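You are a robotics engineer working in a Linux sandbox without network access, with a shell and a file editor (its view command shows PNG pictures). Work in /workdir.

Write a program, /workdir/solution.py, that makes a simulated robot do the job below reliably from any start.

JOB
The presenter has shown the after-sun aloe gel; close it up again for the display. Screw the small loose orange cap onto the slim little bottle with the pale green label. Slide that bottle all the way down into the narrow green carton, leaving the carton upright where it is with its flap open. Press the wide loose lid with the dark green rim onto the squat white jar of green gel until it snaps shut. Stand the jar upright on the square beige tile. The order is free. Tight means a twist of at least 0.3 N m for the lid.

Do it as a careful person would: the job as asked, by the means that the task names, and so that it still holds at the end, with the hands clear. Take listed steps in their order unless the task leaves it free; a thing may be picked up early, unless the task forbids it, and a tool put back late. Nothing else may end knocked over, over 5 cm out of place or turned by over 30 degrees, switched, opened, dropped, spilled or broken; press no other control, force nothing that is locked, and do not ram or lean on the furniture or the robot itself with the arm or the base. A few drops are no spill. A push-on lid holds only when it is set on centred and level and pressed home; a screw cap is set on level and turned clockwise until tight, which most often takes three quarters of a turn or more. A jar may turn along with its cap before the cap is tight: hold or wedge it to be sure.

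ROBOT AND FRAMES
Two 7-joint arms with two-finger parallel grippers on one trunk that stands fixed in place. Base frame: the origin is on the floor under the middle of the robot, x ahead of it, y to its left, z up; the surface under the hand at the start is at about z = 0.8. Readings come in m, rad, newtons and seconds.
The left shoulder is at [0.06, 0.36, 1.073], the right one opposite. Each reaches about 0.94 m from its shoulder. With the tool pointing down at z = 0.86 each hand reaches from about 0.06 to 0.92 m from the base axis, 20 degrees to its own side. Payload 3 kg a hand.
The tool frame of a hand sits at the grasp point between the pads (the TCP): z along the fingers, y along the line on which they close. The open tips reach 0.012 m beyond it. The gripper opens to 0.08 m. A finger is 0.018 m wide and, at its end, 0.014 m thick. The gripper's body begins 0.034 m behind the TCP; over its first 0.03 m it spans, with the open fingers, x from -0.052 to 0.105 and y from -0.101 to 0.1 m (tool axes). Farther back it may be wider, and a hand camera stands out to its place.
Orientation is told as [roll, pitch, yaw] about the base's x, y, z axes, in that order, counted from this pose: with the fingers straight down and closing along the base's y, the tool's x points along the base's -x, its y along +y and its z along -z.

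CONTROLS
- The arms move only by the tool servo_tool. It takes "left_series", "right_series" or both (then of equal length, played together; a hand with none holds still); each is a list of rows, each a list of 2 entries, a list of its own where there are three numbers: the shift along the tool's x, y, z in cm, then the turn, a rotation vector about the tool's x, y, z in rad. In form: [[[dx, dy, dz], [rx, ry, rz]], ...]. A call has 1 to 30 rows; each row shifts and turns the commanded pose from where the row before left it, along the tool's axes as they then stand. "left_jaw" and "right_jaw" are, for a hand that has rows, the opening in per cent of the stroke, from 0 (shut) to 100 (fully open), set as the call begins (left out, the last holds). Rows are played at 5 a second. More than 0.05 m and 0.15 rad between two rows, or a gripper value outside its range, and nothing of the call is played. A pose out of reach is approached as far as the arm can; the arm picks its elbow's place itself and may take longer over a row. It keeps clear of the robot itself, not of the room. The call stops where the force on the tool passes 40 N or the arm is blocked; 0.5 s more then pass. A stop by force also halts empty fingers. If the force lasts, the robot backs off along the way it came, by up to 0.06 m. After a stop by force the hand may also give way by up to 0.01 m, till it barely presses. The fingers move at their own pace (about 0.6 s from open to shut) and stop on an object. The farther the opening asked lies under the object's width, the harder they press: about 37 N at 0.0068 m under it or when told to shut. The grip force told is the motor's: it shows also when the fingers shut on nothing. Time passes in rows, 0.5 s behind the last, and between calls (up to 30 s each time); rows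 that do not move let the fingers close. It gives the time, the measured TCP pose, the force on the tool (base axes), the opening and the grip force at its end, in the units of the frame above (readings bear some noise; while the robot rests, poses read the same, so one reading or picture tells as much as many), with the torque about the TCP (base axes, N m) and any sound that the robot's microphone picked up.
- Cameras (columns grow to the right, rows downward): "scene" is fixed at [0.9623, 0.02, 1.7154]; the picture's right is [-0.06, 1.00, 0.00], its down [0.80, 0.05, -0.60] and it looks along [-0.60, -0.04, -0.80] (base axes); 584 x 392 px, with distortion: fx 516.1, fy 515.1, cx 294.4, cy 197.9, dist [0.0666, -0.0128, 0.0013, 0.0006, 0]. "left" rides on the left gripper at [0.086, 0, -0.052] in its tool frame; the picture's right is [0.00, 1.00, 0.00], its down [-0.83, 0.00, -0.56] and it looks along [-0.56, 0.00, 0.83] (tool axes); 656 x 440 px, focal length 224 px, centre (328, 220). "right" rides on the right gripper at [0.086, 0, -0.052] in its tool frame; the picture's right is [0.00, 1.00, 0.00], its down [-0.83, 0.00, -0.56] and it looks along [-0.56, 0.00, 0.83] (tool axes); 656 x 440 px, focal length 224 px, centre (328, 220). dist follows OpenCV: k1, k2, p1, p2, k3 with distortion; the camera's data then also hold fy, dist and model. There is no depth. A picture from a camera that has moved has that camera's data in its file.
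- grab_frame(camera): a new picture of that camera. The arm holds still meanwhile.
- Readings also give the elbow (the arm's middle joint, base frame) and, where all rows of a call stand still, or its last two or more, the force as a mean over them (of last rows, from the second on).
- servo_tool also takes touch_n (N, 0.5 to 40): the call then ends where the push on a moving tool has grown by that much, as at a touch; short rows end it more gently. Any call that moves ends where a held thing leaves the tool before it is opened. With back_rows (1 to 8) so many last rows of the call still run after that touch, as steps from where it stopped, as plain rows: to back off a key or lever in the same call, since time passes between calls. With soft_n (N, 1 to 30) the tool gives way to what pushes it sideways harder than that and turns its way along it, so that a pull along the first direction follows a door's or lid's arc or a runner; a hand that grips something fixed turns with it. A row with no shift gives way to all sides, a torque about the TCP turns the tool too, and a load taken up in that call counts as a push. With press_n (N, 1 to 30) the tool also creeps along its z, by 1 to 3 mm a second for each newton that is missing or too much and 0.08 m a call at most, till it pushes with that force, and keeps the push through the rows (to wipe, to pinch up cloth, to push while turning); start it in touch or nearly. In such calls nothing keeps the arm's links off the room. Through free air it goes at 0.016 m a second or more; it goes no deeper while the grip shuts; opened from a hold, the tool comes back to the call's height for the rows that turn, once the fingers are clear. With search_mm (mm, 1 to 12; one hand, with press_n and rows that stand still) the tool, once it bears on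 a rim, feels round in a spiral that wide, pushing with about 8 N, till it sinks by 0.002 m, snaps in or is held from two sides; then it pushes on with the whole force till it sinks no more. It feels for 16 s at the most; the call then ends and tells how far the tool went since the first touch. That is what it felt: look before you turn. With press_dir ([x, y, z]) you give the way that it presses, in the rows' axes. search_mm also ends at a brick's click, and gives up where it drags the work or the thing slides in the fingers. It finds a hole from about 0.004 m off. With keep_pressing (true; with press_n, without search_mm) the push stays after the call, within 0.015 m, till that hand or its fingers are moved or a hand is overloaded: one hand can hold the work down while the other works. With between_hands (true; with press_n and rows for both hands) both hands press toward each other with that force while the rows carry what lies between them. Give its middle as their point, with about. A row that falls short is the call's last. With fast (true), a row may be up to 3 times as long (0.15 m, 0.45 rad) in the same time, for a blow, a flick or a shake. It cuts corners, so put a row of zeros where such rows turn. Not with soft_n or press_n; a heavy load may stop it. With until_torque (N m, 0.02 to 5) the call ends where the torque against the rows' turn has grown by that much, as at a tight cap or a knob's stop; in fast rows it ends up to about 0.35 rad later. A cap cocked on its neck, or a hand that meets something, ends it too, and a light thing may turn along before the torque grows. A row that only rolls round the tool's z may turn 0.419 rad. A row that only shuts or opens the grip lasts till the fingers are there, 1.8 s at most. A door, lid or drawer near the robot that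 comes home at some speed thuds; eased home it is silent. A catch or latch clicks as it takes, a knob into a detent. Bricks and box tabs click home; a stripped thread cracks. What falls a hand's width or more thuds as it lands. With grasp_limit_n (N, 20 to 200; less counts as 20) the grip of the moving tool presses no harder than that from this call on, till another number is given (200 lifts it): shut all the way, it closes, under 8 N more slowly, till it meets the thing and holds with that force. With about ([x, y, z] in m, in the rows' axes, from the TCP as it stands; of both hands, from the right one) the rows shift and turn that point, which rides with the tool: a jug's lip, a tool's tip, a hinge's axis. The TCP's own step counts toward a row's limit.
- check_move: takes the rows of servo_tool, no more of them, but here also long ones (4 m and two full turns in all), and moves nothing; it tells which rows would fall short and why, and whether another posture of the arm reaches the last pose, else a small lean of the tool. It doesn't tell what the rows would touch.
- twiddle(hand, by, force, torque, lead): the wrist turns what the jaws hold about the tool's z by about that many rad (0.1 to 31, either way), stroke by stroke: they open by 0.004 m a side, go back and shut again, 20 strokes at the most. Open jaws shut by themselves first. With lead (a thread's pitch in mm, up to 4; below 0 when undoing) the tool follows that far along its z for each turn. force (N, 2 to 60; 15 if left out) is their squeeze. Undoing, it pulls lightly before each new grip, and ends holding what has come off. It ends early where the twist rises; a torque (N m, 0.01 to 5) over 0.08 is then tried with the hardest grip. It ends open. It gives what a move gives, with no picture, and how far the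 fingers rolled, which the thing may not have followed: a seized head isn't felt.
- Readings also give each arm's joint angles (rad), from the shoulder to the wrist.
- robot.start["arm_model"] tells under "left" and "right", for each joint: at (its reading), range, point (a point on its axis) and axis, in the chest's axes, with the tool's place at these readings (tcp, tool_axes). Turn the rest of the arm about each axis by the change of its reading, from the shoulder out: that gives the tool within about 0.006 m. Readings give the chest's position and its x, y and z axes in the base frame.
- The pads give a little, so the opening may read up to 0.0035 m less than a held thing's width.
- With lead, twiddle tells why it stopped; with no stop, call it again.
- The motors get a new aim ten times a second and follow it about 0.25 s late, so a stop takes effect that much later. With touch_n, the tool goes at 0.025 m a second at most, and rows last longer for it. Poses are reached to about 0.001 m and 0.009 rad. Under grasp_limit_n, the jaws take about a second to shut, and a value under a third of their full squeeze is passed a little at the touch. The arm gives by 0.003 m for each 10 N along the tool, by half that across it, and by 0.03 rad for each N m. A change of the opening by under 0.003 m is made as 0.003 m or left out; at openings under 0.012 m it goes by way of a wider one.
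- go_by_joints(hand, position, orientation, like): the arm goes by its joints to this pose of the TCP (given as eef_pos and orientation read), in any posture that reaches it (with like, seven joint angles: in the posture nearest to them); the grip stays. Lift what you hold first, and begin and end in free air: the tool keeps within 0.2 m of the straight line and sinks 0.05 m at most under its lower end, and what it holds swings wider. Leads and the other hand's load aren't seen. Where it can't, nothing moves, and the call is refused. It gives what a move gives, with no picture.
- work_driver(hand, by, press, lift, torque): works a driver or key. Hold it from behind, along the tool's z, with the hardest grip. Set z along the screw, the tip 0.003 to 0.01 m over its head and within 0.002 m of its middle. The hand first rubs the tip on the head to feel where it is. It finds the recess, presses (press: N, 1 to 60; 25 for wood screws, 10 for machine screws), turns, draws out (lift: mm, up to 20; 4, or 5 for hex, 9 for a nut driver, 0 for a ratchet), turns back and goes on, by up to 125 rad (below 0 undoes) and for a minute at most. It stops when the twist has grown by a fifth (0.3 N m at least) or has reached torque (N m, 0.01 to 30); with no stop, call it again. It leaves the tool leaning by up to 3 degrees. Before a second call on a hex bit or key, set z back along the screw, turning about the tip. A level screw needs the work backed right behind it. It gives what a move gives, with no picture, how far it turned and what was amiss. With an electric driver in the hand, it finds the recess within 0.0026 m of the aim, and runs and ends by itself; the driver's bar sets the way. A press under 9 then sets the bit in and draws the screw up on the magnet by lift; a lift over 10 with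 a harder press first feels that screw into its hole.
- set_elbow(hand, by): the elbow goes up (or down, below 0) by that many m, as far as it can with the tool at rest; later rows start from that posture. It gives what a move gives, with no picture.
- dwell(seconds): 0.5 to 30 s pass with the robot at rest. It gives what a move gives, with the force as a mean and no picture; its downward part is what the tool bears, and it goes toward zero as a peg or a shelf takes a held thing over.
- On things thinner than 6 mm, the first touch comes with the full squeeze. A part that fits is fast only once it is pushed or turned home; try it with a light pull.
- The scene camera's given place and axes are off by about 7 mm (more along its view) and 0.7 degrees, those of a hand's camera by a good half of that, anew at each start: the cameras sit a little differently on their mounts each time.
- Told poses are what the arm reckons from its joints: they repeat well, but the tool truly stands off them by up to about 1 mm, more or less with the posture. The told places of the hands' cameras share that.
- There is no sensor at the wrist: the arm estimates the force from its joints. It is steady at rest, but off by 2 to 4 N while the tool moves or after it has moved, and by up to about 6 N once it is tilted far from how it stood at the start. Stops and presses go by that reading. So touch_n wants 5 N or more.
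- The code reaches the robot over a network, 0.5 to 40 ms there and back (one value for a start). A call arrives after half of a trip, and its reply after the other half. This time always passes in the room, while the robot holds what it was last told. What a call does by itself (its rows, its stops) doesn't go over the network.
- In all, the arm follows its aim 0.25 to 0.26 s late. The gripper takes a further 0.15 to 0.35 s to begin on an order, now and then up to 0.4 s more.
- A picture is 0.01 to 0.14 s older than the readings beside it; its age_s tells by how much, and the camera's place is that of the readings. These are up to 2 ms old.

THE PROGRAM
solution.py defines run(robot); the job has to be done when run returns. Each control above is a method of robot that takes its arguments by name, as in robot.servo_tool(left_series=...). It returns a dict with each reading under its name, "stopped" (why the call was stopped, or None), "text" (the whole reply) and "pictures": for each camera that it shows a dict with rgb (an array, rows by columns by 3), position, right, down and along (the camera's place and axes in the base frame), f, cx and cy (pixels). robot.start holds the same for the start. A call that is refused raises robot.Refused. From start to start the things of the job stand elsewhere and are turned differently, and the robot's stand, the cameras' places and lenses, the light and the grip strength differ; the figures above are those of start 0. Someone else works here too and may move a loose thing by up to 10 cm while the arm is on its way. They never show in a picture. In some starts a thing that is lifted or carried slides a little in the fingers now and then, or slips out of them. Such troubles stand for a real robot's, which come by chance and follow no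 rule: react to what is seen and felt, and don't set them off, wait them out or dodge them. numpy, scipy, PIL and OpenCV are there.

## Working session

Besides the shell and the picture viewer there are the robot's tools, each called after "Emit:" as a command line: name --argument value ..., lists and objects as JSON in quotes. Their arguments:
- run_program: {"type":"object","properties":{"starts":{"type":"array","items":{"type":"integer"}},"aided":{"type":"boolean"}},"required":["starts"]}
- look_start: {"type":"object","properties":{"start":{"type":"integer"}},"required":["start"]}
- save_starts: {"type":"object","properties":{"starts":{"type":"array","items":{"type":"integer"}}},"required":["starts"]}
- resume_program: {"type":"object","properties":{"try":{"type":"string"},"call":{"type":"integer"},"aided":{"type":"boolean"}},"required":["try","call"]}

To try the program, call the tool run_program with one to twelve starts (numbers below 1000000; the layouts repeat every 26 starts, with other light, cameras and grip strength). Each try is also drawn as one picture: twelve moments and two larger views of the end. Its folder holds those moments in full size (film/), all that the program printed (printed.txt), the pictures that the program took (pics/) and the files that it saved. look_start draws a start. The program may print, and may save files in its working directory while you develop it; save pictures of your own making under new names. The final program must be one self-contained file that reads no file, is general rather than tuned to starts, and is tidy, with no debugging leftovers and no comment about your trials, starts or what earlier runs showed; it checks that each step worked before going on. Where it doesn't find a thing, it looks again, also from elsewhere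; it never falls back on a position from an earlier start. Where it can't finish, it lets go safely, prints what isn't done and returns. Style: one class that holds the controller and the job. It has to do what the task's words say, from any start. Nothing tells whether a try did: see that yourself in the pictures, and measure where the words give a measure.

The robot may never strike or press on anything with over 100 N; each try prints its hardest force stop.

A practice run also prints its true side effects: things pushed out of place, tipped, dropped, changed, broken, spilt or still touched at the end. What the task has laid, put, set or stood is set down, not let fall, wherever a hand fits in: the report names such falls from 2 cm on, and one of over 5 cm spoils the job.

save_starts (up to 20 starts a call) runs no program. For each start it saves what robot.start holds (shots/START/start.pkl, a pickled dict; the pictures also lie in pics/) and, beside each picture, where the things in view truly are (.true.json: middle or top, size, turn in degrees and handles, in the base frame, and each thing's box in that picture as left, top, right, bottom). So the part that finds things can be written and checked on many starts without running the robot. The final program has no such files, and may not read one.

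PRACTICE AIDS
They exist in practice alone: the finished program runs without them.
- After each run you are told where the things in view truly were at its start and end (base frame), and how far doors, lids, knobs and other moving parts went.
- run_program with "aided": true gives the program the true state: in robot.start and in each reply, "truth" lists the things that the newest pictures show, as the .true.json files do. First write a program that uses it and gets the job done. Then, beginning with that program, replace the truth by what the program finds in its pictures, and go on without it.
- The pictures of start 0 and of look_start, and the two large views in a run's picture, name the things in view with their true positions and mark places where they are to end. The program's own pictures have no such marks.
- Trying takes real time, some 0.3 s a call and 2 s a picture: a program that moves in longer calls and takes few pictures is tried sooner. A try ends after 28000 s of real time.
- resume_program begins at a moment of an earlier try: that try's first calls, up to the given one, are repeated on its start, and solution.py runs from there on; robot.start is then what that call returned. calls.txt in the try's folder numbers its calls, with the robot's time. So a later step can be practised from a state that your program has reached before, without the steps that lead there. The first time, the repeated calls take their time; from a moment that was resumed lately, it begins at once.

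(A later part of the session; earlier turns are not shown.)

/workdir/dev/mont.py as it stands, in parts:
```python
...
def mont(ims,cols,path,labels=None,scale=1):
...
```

Emit:
run_program --starts '[3052,3053,3054,3055,3056,3057,3058,3059,3060,3061,3062,3063]'

```text
start 3052: the program ran to its end; ended at 187 s after 110 calls; force stops 0; side effects: none; picture: runs/041_start3052/film.png
truly, at the start (base frame, m): aloe gel bottle middle [0.582, 0.23, 0.861], turned -16.0 degrees; gel carton top [0.422, -0.04, 0.802], turned -154.0 degrees; aloe gel jar middle [0.382, 0.137, 0.825], turned -136.0 degrees; swatch tile middle [0.472, -0.147, 0.806], turned -84.0 degrees; gel carton tuck flap middle [0.447, -0.092, 0.95], turned to 19.5 degrees (shut 0.0, open 80.0); gel carton lid middle [0.44, -0.076, 0.94], turned to 170.0 degrees (shut 0.0, open 170.0); gel carton middle [0.422, -0.04, 0.868], turned -154.0 degrees; blue shuttlecock middle [0.705, -0.168, 0.821], turned 25.0 degrees; lid middle [0.6, 0.01, 0.805], turned -90.0 degrees; pink shuttlecock middle [0.718, -0.066, 0.821], turned -41.0 degrees; lid middle [0.43, 0.33, 0.808], turned -90.0 degrees; diving mask middle [0.767, -0.336, 0.85], turned -90.0 degrees; face mask sachet middle [0.798, 0.06, 0.807]; face mask sachet middle [0.8, 0.06, 0.802]; face mask box lid middle [0.954, -0.005, 1.005], turned to -0.0 degrees (shut 0.0, open 170.0); snorkel middle [0.786, -0.346, 0.824], turned -90.0 degrees
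truly, at the end (base frame, m): aloe gel bottle middle [0.423, -0.041, 0.863], turned -121.0 degrees; gel carton top [0.422, -0.04, 0.802], turned -154.0 degrees; aloe gel jar middle [0.463, -0.158, 0.837], turned -117.0 degrees; swatch tile middle [0.472, -0.147, 0.806], turned -84.0 degrees; water mist bottle trigger middle [0.53, -0.569, 0.98], turned to -0.0 degrees (shut 0.0, open 20.0); water mist bottle middle [0.53, -0.6, 0.912], turned -90.0 degrees; makeup brush middle [0.37, -0.53, 0.816], turned -70.0 degrees
truly, parts that move: gel carton tuck flap turns from 0 (shut) to 80 (open) degrees: 19.5 at the start, 19.5 to 19.7 on the way, 19.7 at the end; gel carton lid turns from 0 (shut) to 170 (open) degrees: 170 at the start, 170 to 170 on the way, 170 at the end; face mask box lid turns from 0 (shut) to 170 (open) degrees: -0 at the start, -0 to -0 on the way, -0 at the end; body mask box lid turns from 0 (shut) to 170 (open) degrees: -0 at the start, -0 to -0 on the way, -0 at the end; water mist bottle trigger turns from 0 (shut) to 20 (open) degrees: -0 at the start, -0 to -0 on the way, -0 at the end

start 3053: the program ran to its end; ended at 932 s after 401 calls; force stops 0; side effects: gel box tipped; gel box was pushed out of place; picture: runs/041_start3053/film.png
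truly, at the start (base frame, m): aloe gel bottle middle [0.454, 0.102, 0.861], turned 104.0 degrees; gel carton top [0.413, 0.043, 0.802], turned -74.0 degrees; aloe gel jar middle [0.532, 0.264, 0.825], turned 165.0 degrees; swatch tile middle [0.342, -0.066, 0.806], turned -174.0 degrees; gel carton tuck flap middle [0.469, 0.058, 0.95], turned to 19.5 degrees (shut 0.0, open 80.0); gel carton lid middle [0.452, 0.054, 0.94], turned to 170.0 degrees (shut 0.0, open 170.0); gel carton middle [0.413, 0.043, 0.868], turned -74.0 degrees; lid middle [0.55, -0.04, 0.805], turned -90.0 degrees; lid middle [0.38, 0.28, 0.808], turned -90.0 degrees; pink shuttlecock middle [0.668, -0.116, 0.821], turned -41.0 degrees; blue shuttlecock middle [0.655, -0.218, 0.821], turned 25.0 degrees; face mask sachet middle [0.712, 0.085, 0.804]; face mask sachet middle [0.748, 0.01, 0.807]; face mask sachet middle [0.75, 0.01, 0.802]; face mask box lid middle [0.904, -0.055, 1.005], turned to -0.0 degrees (shut 0.0, open 170.0); face mask sachet middle [0.72, 0.202, 0.802]
truly, at the end (base frame, m): aloe gel bottle middle [0.632, 0.093, 0.816], turned 102.0 degrees; gel carton top [0.396, 0.04, 0.82], turned -79.0 degrees; aloe gel jar middle [0.344, -0.062, 0.837], turned 120.0 degrees; swatch tile middle [0.342, -0.066, 0.806], turned -174.0 degrees; water mist bottle trigger middle [0.48, -0.619, 0.98], turned to -0.0 degrees (shut 0.0, open 20.0); water mist bottle middle [0.48, -0.65, 0.912], turned -90.0 degrees; makeup brush middle [0.32, -0.58, 0.816], turned -70.0 degrees
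truly, parts that move: gel carton tuck flap turns from 0 (shut) to 80 (open) degrees: 19.5 at the start, 19.5 to 22.3 on the way, 20.6 at the end; gel carton lid turns from 0 (shut) to 170 (open) degrees: 170 at the start, 131.8 to 170 on the way, 131.8 at the end; face mask box lid turns from 0 (shut) to 170 (open) degrees: -0 at the start, -0 to -0 on the way, -0 at the end; water mist bottle trigger turns from 0 (shut) to 20 (open) degrees: -0 at the start, -0 to -0 on the way, -0 at the end; body mask box lid turns from 0 (shut) to 170 (open) degrees: -0 at the start, -0 to -0 on the way, -0 at the end
Setback: the capped bottle slipped out of the left hand
Setback: the carton is not to be seen
Setback: the carton is not to be seen
Setback: the carton is not to be seen
Setback: the carton is not to be seen
Setback: the carton is not to be seen
Setback: the carton is not to be seen
Setback: the carton is not to be seen
Setback: the carton is not to be seen
Setback: the carton is not to be seen
Not done: the bottle is not capped and boxed where the carton stood

start 3054: the program ran to its end; ended at 216 s after 130 calls; force stops 0; side effects: none; picture: runs/041_start3054/film.png
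truly, at the start (base frame, m): aloe gel bottle middle [0.384, 0.022, 0.861], turned 108.0 degrees; gel carton top [0.454, -0.28, 0.802], turned 162.0 degrees; aloe gel jar middle [0.491, 0.257, 0.825], turned -87.0 degrees; swatch tile middle [0.314, -0.265, 0.806], turned 139.0 degrees; gel carton lid middle [0.441, -0.318, 0.94], turned to 170.0 degrees (shut 0.0, open 170.0); gel carton tuck flap middle [0.436, -0.335, 0.95], turned to 19.5 degrees (shut 0.0, open 80.0); gel carton middle [0.454, -0.28, 0.868], turned 162.0 degrees; lid middle [0.38, 0.23, 0.808], turned -90.0 degrees; lid middle [0.55, -0.09, 0.805], turned -90.0 degrees; blue shuttlecock middle [0.655, -0.268, 0.821], turned 25.0 degrees; pink shuttlecock middle [0.668, -0.166, 0.821], turned -41.0 degrees; face mask sachet middle [0.72, 0.152, 0.802]; blue badminton racket middle [0.761, 0.284, 0.814], turned 110.0 degrees; diving mask middle [0.716, -0.436, 0.85], turned -90.0 degrees; face mask sachet middle [0.748, -0.04, 0.807]; face mask sachet middle [0.712, 0.035, 0.804]
truly, at the end (base frame, m): gel carton top [0.454, -0.28, 0.802], turned 162.0 degrees; aloe gel jar middle [0.316, -0.264, 0.837], turned -142.0 degrees; swatch tile middle [0.314, -0.265, 0.806], turned 139.0 degrees; water mist bottle trigger middle [0.48, -0.669, 0.98], turned to -0.0 degrees (shut 0.0, open 20.0); gel carton tuck flap middle [0.436, -0.335, 0.95], turned to 19.5 degrees (shut 0.0, open 80.0); gel carton lid middle [0.441, -0.318, 0.94], turned to 170.0 degrees (shut 0.0, open 170.0); water mist bottle middle [0.48, -0.7, 0.912], turned -90.0 degrees; makeup brush middle [0.32, -0.63, 0.816], turned -70.0 degrees; lid middle [0.454, -0.281, 0.92], turned -8.0 degrees; lid middle [0.316, -0.264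, 0.86], turned -115.0 degrees
truly, parts that move: gel carton lid turns from 0 (shut) to 170 (open) degrees: 170 at the start, 170 to 170 on the way, 170 at the end; gel carton tuck flap turns from 0 (shut) to 80 (open) degrees: 19.5 at the start, 19.5 to 19.5 on the way, 19.5 at the end; body mask box lid turns from 0 (shut) to 170 (open) degrees: -0 at the start, -0 to -0 on the way, -0 at the end; face mask box lid turns from 0 (shut) to 170 (open) degrees: -0 at the start, -0 to -0 on the way, -0 at the end; water mist bottle trigger turns from 0 (shut) to 20 (open) degrees: -0 at the start, -0 to -0 on the way, -0 at the end

start 3055: the program ran to its end; ended at 220 s after 130 calls; force stops 0; side effects: none; picture: runs/041_start3055/film.png
truly, at the start (base frame, m): aloe gel bottle middle [0.47, 0.097, 0.861], turned -54.0 degrees; gel carton top [0.538, -0.196, 0.802], turned 169.0 degrees; aloe gel jar middle [0.503, 0.308, 0.825], turned -173.0 degrees; swatch tile middle [0.451, -0.355, 0.806], turned -60.0 degrees; gel carton lid middle [0.531, -0.236, 0.94], turned to 170.0 degrees (shut 0.0, open 170.0); gel carton tuck flap middle [0.527, -0.253, 0.95], turned to 19.5 degrees (shut 0.0, open 80.0); gel carton middle [0.538, -0.196, 0.868], turned 169.0 degrees; pink shuttlecock middle [0.668, -0.116, 0.821], turned -41.0 degrees; blue shuttlecock middle [0.655, -0.218, 0.821], turned 25.0 degrees; face mask box lid middle [0.904, -0.055, 1.005], turned to -0.0 degrees (shut 0.0, open 170.0); lid middle [0.55, -0.04, 0.805], turned -90.0 degrees; face mask box middle [0.904, -0.055, 0.902], turned -89.0 degrees; face mask sachet middle [0.748, 0.01, 0.807]; face mask sachet middle [0.75, 0.01, 0.802]; diving mask middle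 [0.717, -0.386, 0.85], turned -90.0 degrees; lid middle [0.38, 0.28, 0.808], turned -90.0 degrees
truly, at the end (base frame, m): gel carton top [0.538, -0.196, 0.802], turned 169.0 degrees; aloe gel jar middle [0.449, -0.358, 0.837], turned 134.0 degrees; swatch tile middle [0.451, -0.355, 0.806], turned -60.0 degrees; water mist bottle trigger middle [0.48, -0.619, 0.98], turned to -0.0 degrees (shut 0.0, open 20.0); water mist bottle middle [0.48, -0.65, 0.912], turned -90.0 degrees; makeup brush middle [0.32, -0.58, 0.816], turned -70.0 degrees; lid middle [0.449, -0.358, 0.86], turned -110.0 degrees; gel carton tuck flap middle [0.527, -0.253, 0.95], turned to 19.5 degrees (shut 0.0, open 80.0)
truly, parts that move: gel carton lid turns from 0 (shut) to 170 (open) degrees: 170 at the start, 170 to 170 on the way, 170 at the end; gel carton tuck flap turns from 0 (shut) to 80 (open) degrees: 19.5 at the start, 19.5 to 19.5 on the way, 19.5 at the end; face mask box lid turns from 0 (shut) to 170 (open) degrees: -0 at the start, -0 to -0 on the way, -0 at the end; body mask box lid turns from 0 (shut) to 170 (open) degrees: -0 at the start, -0 to -0 on the way, -0 at the end; water mist bottle trigger turns from 0 (shut) to 20 (open) degrees: -0 at the start, -0 to -0 on the way, -0 at the end

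start 3056: the program ran to its end; ended at 185 s after 111 calls; force stops 0; side effects: none; picture: runs/041_start3056/film.png
truly, at the start (base frame, m): aloe gel bottle middle [0.51, 0.238, 0.861], turned -79.0 degrees; gel carton top [0.409, 0.08, 0.802], turned 76.0 degrees; aloe gel jar middle [0.504, 0.033, 0.825], turned 104.0 degrees; swatch tile middle [0.33, -0.19, 0.806], turned 57.0 degrees; gel carton tuck flap middle [0.353, 0.094, 0.95], turned to 19.5 degrees (shut 0.0, open 80.0); gel carton lid middle [0.37, 0.09, 0.94], turned to 170.0 degrees (shut 0.0, open 170.0); lid middle [0.38, 0.23, 0.808], turned -90.0 degrees; gel carton middle [0.409, 0.08, 0.868], turned 76.0 degrees; blue shuttlecock middle [0.655, -0.268, 0.821], turned 25.0 degrees; pink shuttlecock middle [0.668, -0.166, 0.821], turned -41.0 degrees; face mask box lid middle [0.904, -0.105, 1.005], turned to -0.0 degrees (shut 0.0, open 170.0); lid middle [0.55, -0.09, 0.805], turned -90.0 degrees; diving mask middle [0.716, -0.436, 0.85], turned -90.0 degrees; face mask box middle [0.904, -0.105, 0.902], turned -89.0 degrees; face mask sachet middle [0.748, -0.04, 0.807]; face mask sachet middle [0.75, -0.04, 0.802]
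truly, at the end (base frame, m): aloe gel bottle middle [0.408, 0.082, 0.863], turned 74.0 degrees; gel carton top [0.41, 0.08, 0.802], turned 76.0 degrees; aloe gel jar middle [0.333, -0.191, 0.837], turned 14.0 degrees; swatch tile middle [0.33, -0.19, 0.806], turned 57.0 degrees; water mist bottle trigger middle [0.48, -0.669, 0.98], turned to -0.0 degrees (shut 0.0, open 20.0); water mist bottle middle [0.48, -0.7, 0.912], turned -90.0 degrees; makeup brush middle [0.32, -0.63, 0.816], turned -70.0 degrees
truly, parts that move: gel carton tuck flap turns from 0 (shut) to 80 (open) degrees: 19.5 at the start, 19.5 to 19.7 on the way, 19.7 at the end; gel carton lid turns from 0 (shut) to 170 (open) degrees: 170 at the start, 170 to 170 on the way, 170 at the end; face mask box lid turns from 0 (shut) to 170 (open) degrees: -0 at the start, -0 to -0 on the way, -0 at the end; body mask box lid turns from 0 (shut) to 170 (open) degrees: -0 at the start, -0 to -0 on the way, -0 at the end; water mist bottle trigger turns from 0 (shut) to 20 (open) degrees: -0 at the start, -0 to -0 on the way, -0 at the end

start 3057: the program ran to its end; ended at 181 s after 112 calls; force stops 0; side effects: none; picture: runs/041_start3057/film.png
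truly, at the start (base frame, m): aloe gel bottle middle [0.557, 0.206, 0.861], turned -82.0 degrees; gel carton top [0.407, -0.034, 0.802], turned 65.0 degrees; aloe gel jar middle [0.532, 0.073, 0.825], turned 27.0 degrees; swatch tile middle [0.395, -0.38, 0.806], turned 39.0 degrees; gel carton lid middle [0.371, -0.017, 0.94], turned to 170.0 degrees (shut 0.0, open 170.0); gel carton tuck flap middle [0.355, -0.01, 0.95], turned to 19.5 degrees (shut 0.0, open 80.0); gel carton middle [0.407, -0.034, 0.868], turned 65.0 degrees; lid middle [0.6, -0.09, 0.805], turned -90.0 degrees; lid middle [0.43, 0.23, 0.808], turned -90.0 degrees; blue shuttlecock middle [0.705, -0.268, 0.821], turned 25.0 degrees; pink shuttlecock middle [0.718, -0.166, 0.821], turned -41.0 degrees; face mask sachet middle [0.798, -0.04, 0.807]
truly, at the end (base frame, m): aloe gel bottle middle [0.408, -0.03, 0.863], turned 134.0 degrees; gel carton top [0.408, -0.035, 0.802], turned 64.0 degrees; aloe gel jar middle [0.397, -0.381, 0.837], turned 11.0 degrees; swatch tile middle [0.395, -0.38, 0.806], turned 39.0 degrees; water mist bottle trigger middle [0.53, -0.669, 0.98], turned to -0.0 degrees (shut 0.0, open 20.0); lid middle [0.397, -0.381, 0.86], turned -104.0 degrees; water mist bottle middle [0.53, -0.7, 0.912], turned -90.0 degrees; makeup brush middle [0.37, -0.63, 0.816], turned -70.0 degrees
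truly, parts that move: gel carton lid turns from 0 (shut) to 170 (open) degrees: 170 at the start, 170 to 170 on the way, 170 at the end; gel carton tuck flap turns from 0 (shut) to 80 (open) degrees: 19.5 at the start, 19.5 to 19.7 on the way, 19.7 at the end; face mask box lid turns from 0 (shut) to 170 (open) degrees: -0 at the start, -0 to -0 on the way, -0 at the end; water mist bottle trigger turns from 0 (shut) to 20 (open) degrees: -0 at the start, -0 to -0 on the way, -0 at the end

start 3058: the program ran to its end; ended at 184 s after 108 calls; force stops 0; side effects: none; picture: runs/041_start3058/film.png
truly, at the start (base frame, m): aloe gel bottle middle [0.57, 0.237, 0.861], turned -164.0 degrees; gel carton top [0.396, 0.043, 0.802], turned 97.0 degrees; aloe gel jar middle [0.405, 0.241, 0.825], turned -55.0 degrees; swatch tile middle [0.435, -0.113, 0.806], turned -140.0 degrees; gel carton lid middle [0.356, 0.038, 0.94], turned to 170.0 degrees (shut 0.0, open 170.0); gel carton tuck flap middle [0.339, 0.036, 0.95], turned to 19.5 degrees (shut 0.0, open 80.0); gel carton middle [0.396, 0.043, 0.868], turned 97.0 degrees; lid middle [0.43, 0.33, 0.808], turned -90.0 degrees; lid middle [0.6, 0.01, 0.805], turned -90.0 degrees; pink shuttlecock middle [0.718, -0.066, 0.821], turned -41.0 degrees; blue shuttlecock middle [0.705, -0.168, 0.821], turned 25.0 degrees; blue badminton racket middle [0.811, 0.384, 0.814], turned 110.0 degrees; face mask sachet middle [0.77, 0.252, 0.802]; face mask sachet middle [0.762, 0.135, 0.804]; face mask sachet middle [0.798, 0.06, 0.807]; face mask sachet middle [0.8, 0.06, 0.802]
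truly, at the end (base frame, m): aloe gel bottle middle [0.398, 0.051, 0.863], turned 103.0 degrees; gel carton top [0.396, 0.045, 0.802], turned 97.0 degrees; aloe gel jar middle [0.435, -0.11, 0.837], turned -71.0 degrees; swatch tile middle [0.435, -0.113, 0.806], turned -140.0 degrees; water mist bottle trigger middle [0.53, -0.569, 0.98], turned to -0.0 degrees (shut 0.0, open 20.0); water mist bottle middle [0.53, -0.6, 0.912], turned -90.0 degrees; makeup brush middle [0.37, -0.53, 0.816], turned -70.0 degrees
truly, parts that move: gel carton lid turns from 0 (shut) to 170 (open) degrees: 170 at the start, 170 to 170 on the way, 170 at the end; gel carton tuck flap turns from 0 (shut) to 80 (open) degrees: 19.5 at the start, 19.5 to 19.6 on the way, 19.6 at the end; body mask box lid turns from 0 (shut) to 170 (open) degrees: -0 at the start, -0 to -0 on the way, -0 at the end; water mist bottle trigger turns from 0 (shut) to 20 (open) degrees: -0 at the start, -0 to -0 on the way, -0 at the end; face mask box lid turns from 0 (shut) to 170 (open) degrees: -0 at the start, -0 to -0 on the way, -0 at the end

start 3059: the program ran to its end; ended at 195 s after 116 calls; force stops 0; side effects: none; picture: runs/041_start3059/film.png
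truly, at the start (base frame, m): aloe gel bottle middle [0.571, 0.298, 0.861], turned 33.0 degrees; gel carton top [0.41, 0.174, 0.802], turned 147.0 degrees; aloe gel jar middle [0.468, 0.026, 0.825], turned -135.0 degrees; swatch tile middle [0.468, -0.302, 0.806], turned 174.0 degrees; gel carton lid middle [0.388, 0.14, 0.94], turned to 170.0 degrees (shut 0.0, open 170.0); gel carton tuck flap middle [0.378, 0.126, 0.95], turned to 19.5 degrees (shut 0.0, open 80.0); gel carton middle [0.41, 0.174, 0.868], turned 147.0 degrees; lid middle [0.48, 0.28, 0.808], turned -90.0 degrees; lid middle [0.65, -0.04, 0.805], turned -90.0 degrees; pink shuttlecock middle [0.768, -0.116, 0.821], turned -41.0 degrees; blue shuttlecock middle [0.755, -0.218, 0.821], turned 25.0 degrees; face mask box lid middle [1.004, -0.055, 1.005], turned to -0.0 degrees (shut 0.0, open 170.0); face mask sachet middle [0.848, 0.01, 0.807]; face mask sachet middle [0.85, 0.01, 0.802]; diving mask middle [0.817, -0.386, 0.85], turned -90.0 degrees; face mask sachet middle [0.812, 0.085, 0.804]
truly, at the end (base frame, m): aloe gel bottle middle [0.405, 0.183, 0.863], turned -36.0 degrees; gel carton top [0.406, 0.179, 0.802], turned 145.0 degrees; aloe gel jar middle [0.469, -0.301, 0.837], turned 119.0 degrees; swatch tile middle [0.468, -0.302, 0.806], turned 174.0 degrees; water mist bottle trigger middle [0.58, -0.619, 0.98], turned to -0.0 degrees (shut 0.0, open 20.0); makeup brush middle [0.42, -0.58, 0.816], turned -70.0 degrees; water mist bottle middle [0.58, -0.65, 0.912], turned -90.0 degrees; lid middle [0.469, -0.301, 0.86], turned -130.0 degrees
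truly, parts that move: gel carton lid turns from 0 (shut) to 170 (open) degrees: 170 at the start, 170 to 170 on the way, 170 at the end; gel carton tuck flap turns from 0 (shut) to 80 (open) degrees: 19.5 at the start, 19.5 to 19.6 on the way, 19.6 at the end; face mask box lid turns from 0 (shut) to 170 (open) degrees: -0 at the start, -0 to -0 on the way, -0 at the end; water mist bottle trigger turns from 0 (shut) to 20 (open) degrees: -0 at the start, -0 to -0 on the way, -0 at the end; body mask box lid turns from 0 (shut) to 170 (open) degrees: -0 at the start, -0 to -0 on the way, -0 at the end

start 3060: the program ran to its end; ended at 228 s after 144 calls; force stops 0; side effects: none; picture: runs/041_start3060/film.png
truly, at the start (base frame, m): aloe gel bottle middle [0.406, 0.239, 0.861], turned -47.0 degrees; gel carton top [0.471, -0.08, 0.802], turned 40.0 degrees; aloe gel jar middle [0.504, 0.169, 0.825], turned -172.0 degrees; swatch tile middle [0.539, -0.232, 0.806], turned 170.0 degrees; gel carton middle [0.471, -0.08, 0.868], turned 40.0 degrees; lid middle [0.65, -0.09, 0.805], turned -90.0 degrees; blue shuttlecock middle [0.755, -0.268, 0.821], turned 25.0 degrees; pink shuttlecock middle [0.768, -0.166, 0.821], turned -41.0 degrees; lid middle [0.48, 0.23, 0.808], turned -90.0 degrees; diving mask middle [0.816, -0.436, 0.85], turned -90.0 degrees; face mask sachet middle [0.848, -0.04, 0.807]; face mask sachet middle [0.85, -0.04, 0.802]; face mask box lid middle [1.004, -0.105, 1.005], turned to -0.0 degrees (shut 0.0, open 170.0); face mask sachet middle [0.812, 0.035, 0.804]; snorkel middle [0.836, -0.446, 0.824], turned -90.0 degrees; blue badminton racket middle [0.861, 0.284, 0.814], turned 110.0 degrees
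truly, at the end (base frame, m): aloe gel bottle middle [0.47, -0.08, 0.863], turned -157.0 degrees; gel carton top [0.471, -0.08, 0.802], turned 40.0 degrees; aloe gel jar middle [0.539, -0.231, 0.837], turned 169.0 degrees; swatch tile middle [0.539, -0.232, 0.806], turned 170.0 degrees; water mist bottle trigger middle [0.58, -0.669, 0.98], turned to -0.0 degrees (shut 0.0, open 20.0); makeup brush middle [0.42, -0.63, 0.816], turned -70.0 degrees; water mist bottle middle [0.58, -0.7, 0.912], turned -90.0 degrees
truly, parts that move: face mask box lid turns from 0 (shut) to 170 (open) degrees: -0 at the start, -0 to -0 on the way, -0 at the end; water mist bottle trigger turns from 0 (shut) to 20 (open) degrees: -0 at the start, -0 to -0 on the way, -0 at the end; gel carton tuck flap turns from 0 (shut) to 80 (open) degrees: 19.5 at the start, 19.5 to 19.5 on the way, 19.5 at the end; gel carton lid turns from 0 (shut) to 170 (open) degrees: 170 at the start, 170 to 170 on the way, 170 at the end; kitchen scale tare button slides from 0 (shut) to 2 (open) mm: -0 at the start, -0 to -0 on the way, -0 at the end

start 3061: the program ran to its end; ended at 318 s after 190 calls; force stops 0; side effects: none; picture: runs/041_start3061/film.png
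truly, at the start (base frame, m): aloe gel bottle middle [0.38, 0.249, 0.861], turned -119.0 degrees; gel carton top [0.367, -0.052, 0.802], turned -24.0 degrees; aloe gel jar middle [0.483, -0.034, 0.825], turned -152.0 degrees; swatch tile middle [0.493, -0.269, 0.806], turned 52.0 degrees; gel carton lid middle [0.384, -0.015, 0.94], turned to 170.0 degrees (shut 0.0, open 170.0); gel carton tuck flap middle [0.391, 0.0, 0.95], turned to 19.5 degrees (shut 0.0, open 80.0); gel carton middle [0.367, -0.052, 0.868], turned -24.0 degrees; lid middle [0.6, -0.09, 0.805], turned -90.0 degrees; lid middle [0.43, 0.23, 0.808], turned -90.0 degrees; blue shuttlecock middle [0.705, -0.268, 0.821], turned 25.0 degrees; pink shuttlecock middle [0.718, -0.166, 0.821], turned -41.0 degrees; face mask sachet middle [0.77, 0.152, 0.802]; blue badminton racket middle [0.811, 0.284, 0.814], turned 110.0 degrees; diving mask middle [0.766, -0.436, 0.85], turned -90.0 degrees; face mask sachet middle [0.798, -0.04, 0.807]; face mask sachet middle [0.762, 0.035, 0.804]
truly, at the end (base frame, m): aloe gel bottle middle [0.364, -0.051, 0.863], turned -4.0 degrees; gel carton top [0.367, -0.052, 0.802], turned -25.0 degrees; aloe gel jar middle [0.49, -0.27, 0.837], turned 51.0 degrees; swatch tile middle [0.493, -0.269, 0.806], turned 52.0 degrees; water mist bottle trigger middle [0.53, -0.669, 0.98], turned to -0.0 degrees (shut 0.0, open 20.0); water mist bottle middle [0.53, -0.7, 0.912], turned -90.0 degrees; makeup brush middle [0.37, -0.63, 0.816], turned -70.0 degrees; kitchen scale tare button middle [0.329, 0.765, 0.819], slid to -0.0 (shut 0.0, open 0.002)
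truly, parts that move: gel carton lid turns from 0 (shut) to 170 (open) degrees: 170 at the start, 170 to 170 on the way, 170 at the end; gel carton tuck flap turns from 0 (shut) to 80 (open) degrees: 19.5 at the start, 19.5 to 19.7 on the way, 19.7 at the end; kitchen scale tare button slides from 0 (shut) to 2 (open) mm: -0 at the start, -0 to -0 on the way, -0 at the end; water mist bottle trigger turns from 0 (shut) to 20 (open) degrees: -0 at the start, -0 to -0 on the way, -0 at the end; body mask box lid turns from 0 (shut) to 170 (open) degrees: -0 at the start, -0 to -0 on the way, -0 at the end; face mask box lid turns from 0 (shut) to 170 (open) degrees: -0 at the start, -0 to -0 on the way, -0 at the end
Setback: the lid slipped out of the right hand
Setback: only the lid came along

start 3062: the program ran to its end; ended at 217 s after 128 calls; force stops 0; side effects: none; picture: runs/041_start3062/film.png
truly, at the start (base frame, m): aloe gel bottle middle [0.342, 0.391, 0.861], turned -175.0 degrees; gel carton top [0.526, 0.121, 0.802], turned -148.0 degrees; aloe gel jar middle [0.403, 0.224, 0.825], turned -100.0 degrees; swatch tile middle [0.528, -0.107, 0.806], turned -85.0 degrees; gel carton tuck flap middle [0.556, 0.072, 0.95], turned to 19.5 degrees (shut 0.0, open 80.0); gel carton lid middle [0.547, 0.087, 0.94], turned to 170.0 degrees (shut 0.0, open 170.0); gel carton middle [0.526, 0.121, 0.868], turned -148.0 degrees; lid middle [0.43, 0.33, 0.808], turned -90.0 degrees; lid middle [0.6, 0.01, 0.805], turned -90.0 degrees; pink shuttlecock middle [0.718, -0.066, 0.821], turned -41.0 degrees; blue shuttlecock middle [0.705, -0.168, 0.821], turned 25.0 degrees; face mask sachet middle [0.762, 0.135, 0.804]; face mask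 sachet middle [0.798, 0.06, 0.807]; face mask sachet middle [0.8, 0.06, 0.802]; face mask box lid middle [0.954, -0.005, 1.005], turned to -0.0 degrees (shut 0.0, open 170.0); body mask box lid middle [0.954, 0.174, 1.005], turned to -0.0 degrees (shut 0.0, open 170.0)
truly, at the end (base frame, m): aloe gel bottle middle [0.53, 0.129, 0.863], turned 0.0 degrees; gel carton top [0.526, 0.123, 0.802], turned -149.0 degrees; aloe gel jar middle [0.525, -0.107, 0.837], turned -171.0 degrees; swatch tile middle [0.528, -0.107, 0.806], turned -85.0 degrees; water mist bottle trigger middle [0.53, -0.569, 0.98], turned to -0.0 degrees (shut 0.0, open 20.0); water mist bottle middle [0.53, -0.6, 0.912], turned -90.0 degrees; makeup brush middle [0.37, -0.53, 0.816], turned -70.0 degrees
truly, parts that move: gel carton tuck flap turns from 0 (shut) to 80 (open) degrees: 19.5 at the start, 19.5 to 19.5 on the way, 19.5 at the end; gel carton lid turns from 0 (shut) to 170 (open) degrees: 170 at the start, 170 to 170 on the way, 170 at the end; face mask box lid turns from 0 (shut) to 170 (open) degrees: -0 at the start, -0 to -0 on the way, -0 at the end; body mask box lid turns from 0 (shut) to 170 (open) degrees: -0 at the start, -0 to -0 on the way, -0 at the end; water mist bottle trigger turns from 0 (shut) to 20 (open) degrees: -0 at the start, -0 to -0 on the way, -0 at the end

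start 3063: the program ran to its end; ended at 187 s after 110 calls; force stops 0; side effects: none; picture: runs/041_start3063/film.png
truly, at the start (base frame, m): aloe gel bottle middle [0.475, 0.329, 0.861], turned -43.0 degrees; gel carton top [0.36, -0.119, 0.802], turned 56.0 degrees; aloe gel jar middle [0.393, 0.058, 0.825], turned 143.0 degrees; swatch tile middle [0.394, -0.346, 0.806], turned 138.0 degrees; blue shuttlecock middle [0.705, -0.268, 0.821], turned 25.0 degrees; pink shuttlecock middle [0.718, -0.166, 0.821], turned -41.0 degrees; lid middle [0.43, 0.23, 0.808], turned -90.0 degrees; lid middle [0.6, -0.09, 0.805], turned -90.0 degrees; face mask box lid middle [0.954, -0.105, 1.005], turned to -0.0 degrees (shut 0.0, open 170.0); diving mask middle [0.767, -0.435, 0.85], turned -90.0 degrees; gel carton lid middle [0.326, -0.097, 0.94], turned to 170.0 degrees (shut 0.0, open 170.0); face mask sachet middle [0.798, -0.04, 0.807]; gel carton middle [0.36, -0.119, 0.868], turned 56.0 degrees; face mask sachet middle [0.8, -0.04, 0.802]; gel carton tuck flap middle [0.312, -0.087, 0.95], turned to 19.5 degrees (shut 0.0, open 80.0); snorkel middle [0.786, -0.446, 0.824], turned -90.0 degrees
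truly, at the end (base frame, m): aloe gel bottle middle [0.355, -0.121, 0.863], turned 159.0 degrees; gel carton top [0.36, -0.119, 0.802], turned 57.0 degrees; aloe gel jar middle [0.397, -0.346, 0.837], turned 94.0 degrees; swatch tile middle [0.394, -0.346, 0.806], turned 138.0 degrees; water mist bottle trigger middle [0.53, -0.669, 0.98], turned to -0.0 degrees (shut 0.0, open 20.0); water mist bottle middle [0.53, -0.7, 0.912], turned -90.0 degrees; makeup brush middle [0.37, -0.63, 0.816], turned -70.0 degrees; lid middle [0.397, -0.346, 0.86], turned -106.0 degrees
truly, parts that move: face mask box lid turns from 0 (shut) to 170 (open) degrees: -0 at the start, -0 to -0 on the way, -0 at the end; gel carton lid turns from 0 (shut) to 170 (open) degrees: 170 at the start, 170 to 170 on the way, 170 at the end; gel carton tuck flap turns from 0 (shut) to 80 (open) degrees: 19.5 at the start, 19.5 to 19.7 on the way, 19.7 at the end; water mist bottle trigger turns from 0 (shut) to 20 (open) degrees: -0 at the start, -0 to -0 on the way, -0 at the end; body mask box lid turns from 0 (shut) to 170 (open) degrees: -0 at the start, -0 to -0 on the way, -0 at the end; kitchen scale tare button slides from 0 (shut) to 2 (open) mm: -0 at the start, -0 to -0 on the way, -0 at the end
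```

```bash
cd /workdir/runs/041_start3053; ls; ls film; ls pics/*.png | head -50 | tr '\n' ' '; head -130 calls.txt | cut -c1-200
```

```text
calls.txt
film
film.png
pics
printed.txt
solution.py
00_0s.png
01_24s.png
02_64s.png
03_102s.png
04_150s.png
05_196s.png
06_279s.png
07_365s.png
08_522s.png
09_650s.png
10_876s.png
11_932s.png
pics/000_left.png pics/000_right.png pics/000_scene.png pics/006_left.png pics/009_left.png pics/014_right.png pics/016_right.png pics/022_left.png pics/025_left.png pics/032_left.png pics/044_left.png pics/046_left.png pics/053_left.png pics/056_left.png pics/064_left.png pics/065_left.png pics/069_left.png pics/099_left.png pics/105_left.png pics/107_left.png pics/112_right.png pics/114_right.png pics/119_left.png pics/125_right.png pics/130_left.png pics/134_right.png pics/140_left.png pics/142_left.png pics/149_left.png pics/151_left.png pics/159_left.png pics/171_left.png pics/173_left.png pics/178_right.png pics/182_right.png pics/187_left.png pics/191_right.png pics/196_left.png pics/200_right.png pics/206_left.png pics/208_left.png pics/212_right.png pics/214_right.png pics/219_left.png pics/223_right.png pics/229_left.png pics/234_right.png pics/239_left.png pics/241_left.png pics/245_right.png 1 3.1 s servo_tool
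2 5.0 s servo_tool
3 5.8 s servo_tool
4 7.9 s servo_tool
5 7.9 s grab_frame
6 10.2 s servo_tool
7 10.2 s grab_frame
8 14.0 s servo_tool
9 14.7 s servo_tool
10 17.6 s servo_tool
11 17.6 s grab_frame
12 20.6 s servo_tool
13 20.6 s grab_frame
14 24.4 s servo_tool
15 30.0 s servo_tool
16 34.2 s servo_tool
17 34.2 s grab_frame
18 36.0 s servo_tool
19 36.0 s grab_frame
20 38.2 s servo_tool
21 39.7 s servo_tool
22 41.3 s servo_tool
23 42.4 s servo_tool
24 43.3 s servo_tool
25 43.3 s grab_frame
26 50.9 s servo_tool
27 55.2 s servo_tool
28 56.4 s servo_tool
29 57.8 s servo_tool
30 58.9 s servo_tool
31 59.9 s servo_tool
32 60.7 s servo_tool
33 63.7 s servo_tool
34 63.7 s grab_frame
35 65.5 s servo_tool
36 65.5 s grab_frame
37 66.9 s servo_tool
38 68.4 s servo_tool
39 70.2 s servo_tool
40 71.3 s servo_tool
41 72.3 s servo_tool
42 72.3 s grab_frame
43 78.8 s servo_tool
44 78.8 s grab_frame
45 80.6 s servo_tool
46 82.6 s servo_tool
47 83.3 s servo_tool
48 89.8 s servo_tool
49 92.5 s servo_tool
50 94.0 s servo_tool
51 94.0 s grab_frame
52 94.2 s grab_frame
53 102.1 s servo_tool
54 103.5 s servo_tool
55 103.5 s grab_frame
56 105.0 s servo_tool
57 106.4 s servo_tool
58 111.3 s servo_tool
59 112.6 s servo_tool
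60 113.9 s servo_tool
61 115.4 s servo_tool
62 116.3 s servo_tool
63 117.2 s servo_tool
64 118.2 s servo_tool
65 119.0 s servo_tool
66 120.0 s servo_tool
67 120.9 s servo_tool
68 121.8 s servo_tool
69 122.7 s servo_tool
70 123.6 s servo_tool
71 124.5 s servo_tool
72 125.2 s servo_tool
73 126.3 s servo_tool
74 127.0 s servo_tool
75 128.4 s servo_tool
76 129.9 s servo_tool
77 132.4 s servo_tool
78 138.0 s servo_tool
79 141.0 s servo_tool
80 141.0 s grab_frame
81 141.7 s servo_tool
82 145.4 s servo_tool
83 147.4 s servo_tool
84 149.6 s servo_tool
85 149.6 s grab_frame
86 151.3 s servo_tool
87 151.4 s grab_frame
88 154.4 s servo_tool
89 155.1 s servo_tool
90 158.0 s servo_tool
91 158.0 s grab_frame
92 159.8 s servo_tool
93 159.8 s grab_frame
94 163.7 s servo_tool
95 172.4 s servo_tool
96 175.5 s servo_tool
97 175.5 s grab_frame
98 178.6 s servo_tool
99 180.0 s servo_tool
100 183.1 s servo_tool
101 183.8 s servo_tool
102 183.8 s grab_frame
103 186.9 s servo_tool
104 196.3 s servo_tool
105 199.6 s servo_tool
106 199.6 s grab_frame
107 202.2 s servo_tool
108 202.9 s servo_tool
109 205.4 s servo_tool
110 205.4 s grab_frame
111 208.0 s servo_tool
112 220.9 s servo_tool
113 224.8 s servo_tool
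114 224.8 s grab_frame
115 226.7 s servo_tool
116 226.7 s grab_frame
117 228.3 s servo_tool
118 229.8 s servo_tool
119 231.2 s servo_tool
120 232.3 s servo_tool
121 233.2 s servo_tool
122 233.2 s grab_frame
123 237.0 s servo_tool
124 237.0 s grab_frame
125 238.6 s servo_tool
126 240.2 s servo_tool
127 241.1 s servo_tool
128 242.0 s servo_tool
129 243.7 s servo_tool
130 247.3 s servo_tool
```

View /workdir/runs/041_start3053/film.png

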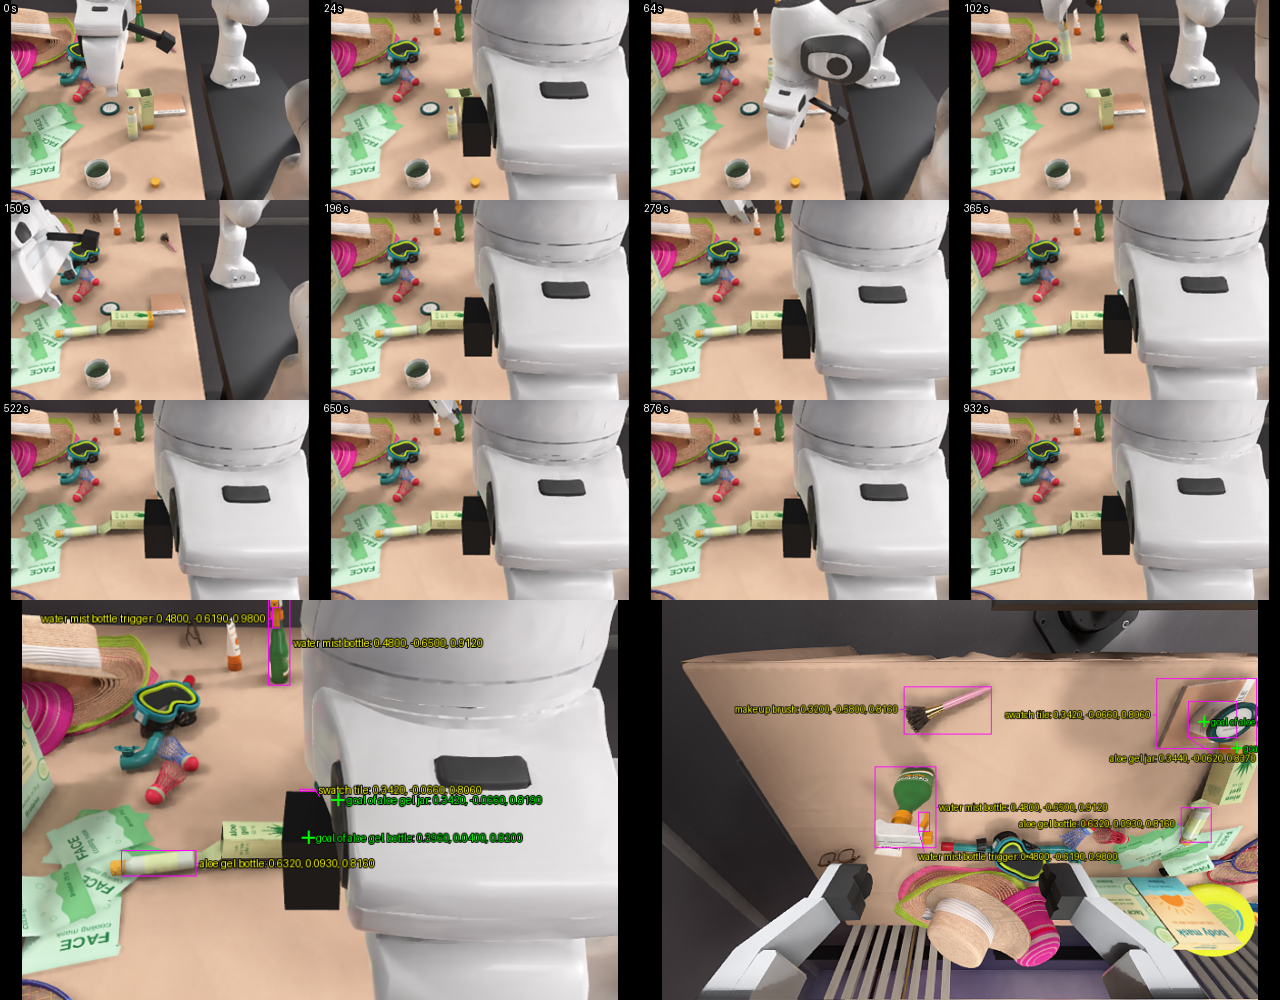

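```bash
cd /workdir/dev; cat mont.py; python - <<'E'
import cv2,json
from mont import mont
R="../runs/041_start3053/pics/"
ims=[cv2.resize(cv2.imread(R+f+".png")[:,:,::-1],None,fx=1.6,fy=1.6,interpolation=cv2.INTER_CUBIC) for f in ("069_left","099_left")]
mont(ims,1,"v/a.png",["069","099"])
print(open(R+"069_left.json").read());print(open(R+"099_left.json").read())
E
```

```text
import cv2, numpy as np
def mont(ims,cols,path,labels=None,scale=1):
    h=max(i.shape[0] for i in ims); w=max(i.shape[1] for i in ims); out=[]
    for k,i in enumerate(ims):
        if i.ndim==2: i=np.dstack([i]*3)
        o=np.zeros((h,w,3),np.uint8); o[:i.shape[0],:i.shape[1]]=np.clip(i[:,:,::-1],0,255)
        if scale!=1: o=cv2.resize(o,None,fx=scale,fy=scale,interpolation=cv2.INTER_AREA if scale<1 else cv2.INTER_CUBIC)
        cv2.putText(o,str(labels[k] if labels else k),(4,16),0,0.5,(0,0,255),1); out.append(o)
    while len(out)%cols: out.append(out[0]*0)
    cv2.imwrite(path,np.vstack([np.hstack(out[i:i+cols]) for i in range(0,len(out),cols)]))
{"position": [0.4759, -0.0938, 1.1846], "right": [-0.4933, 0.8698, 0.0068], "down": [0.7181, 0.4028, 0.5675], "along": [0.4909, 0.2848, -0.8233], "f": 224.5, "cx": 328.0, "cy": 220.0, "age_s": 0.027}
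{"position": [0.3285, 0.0624, 1.1921], "right": [0.2298, 0.9732, -0.0047], "down": [0.8057, -0.1874, 0.5619], "along": [0.546, -0.133, -0.8272], "f": 224.5, "cx": 328.0, "cy": 220.0, "age_s": 0.042}
```

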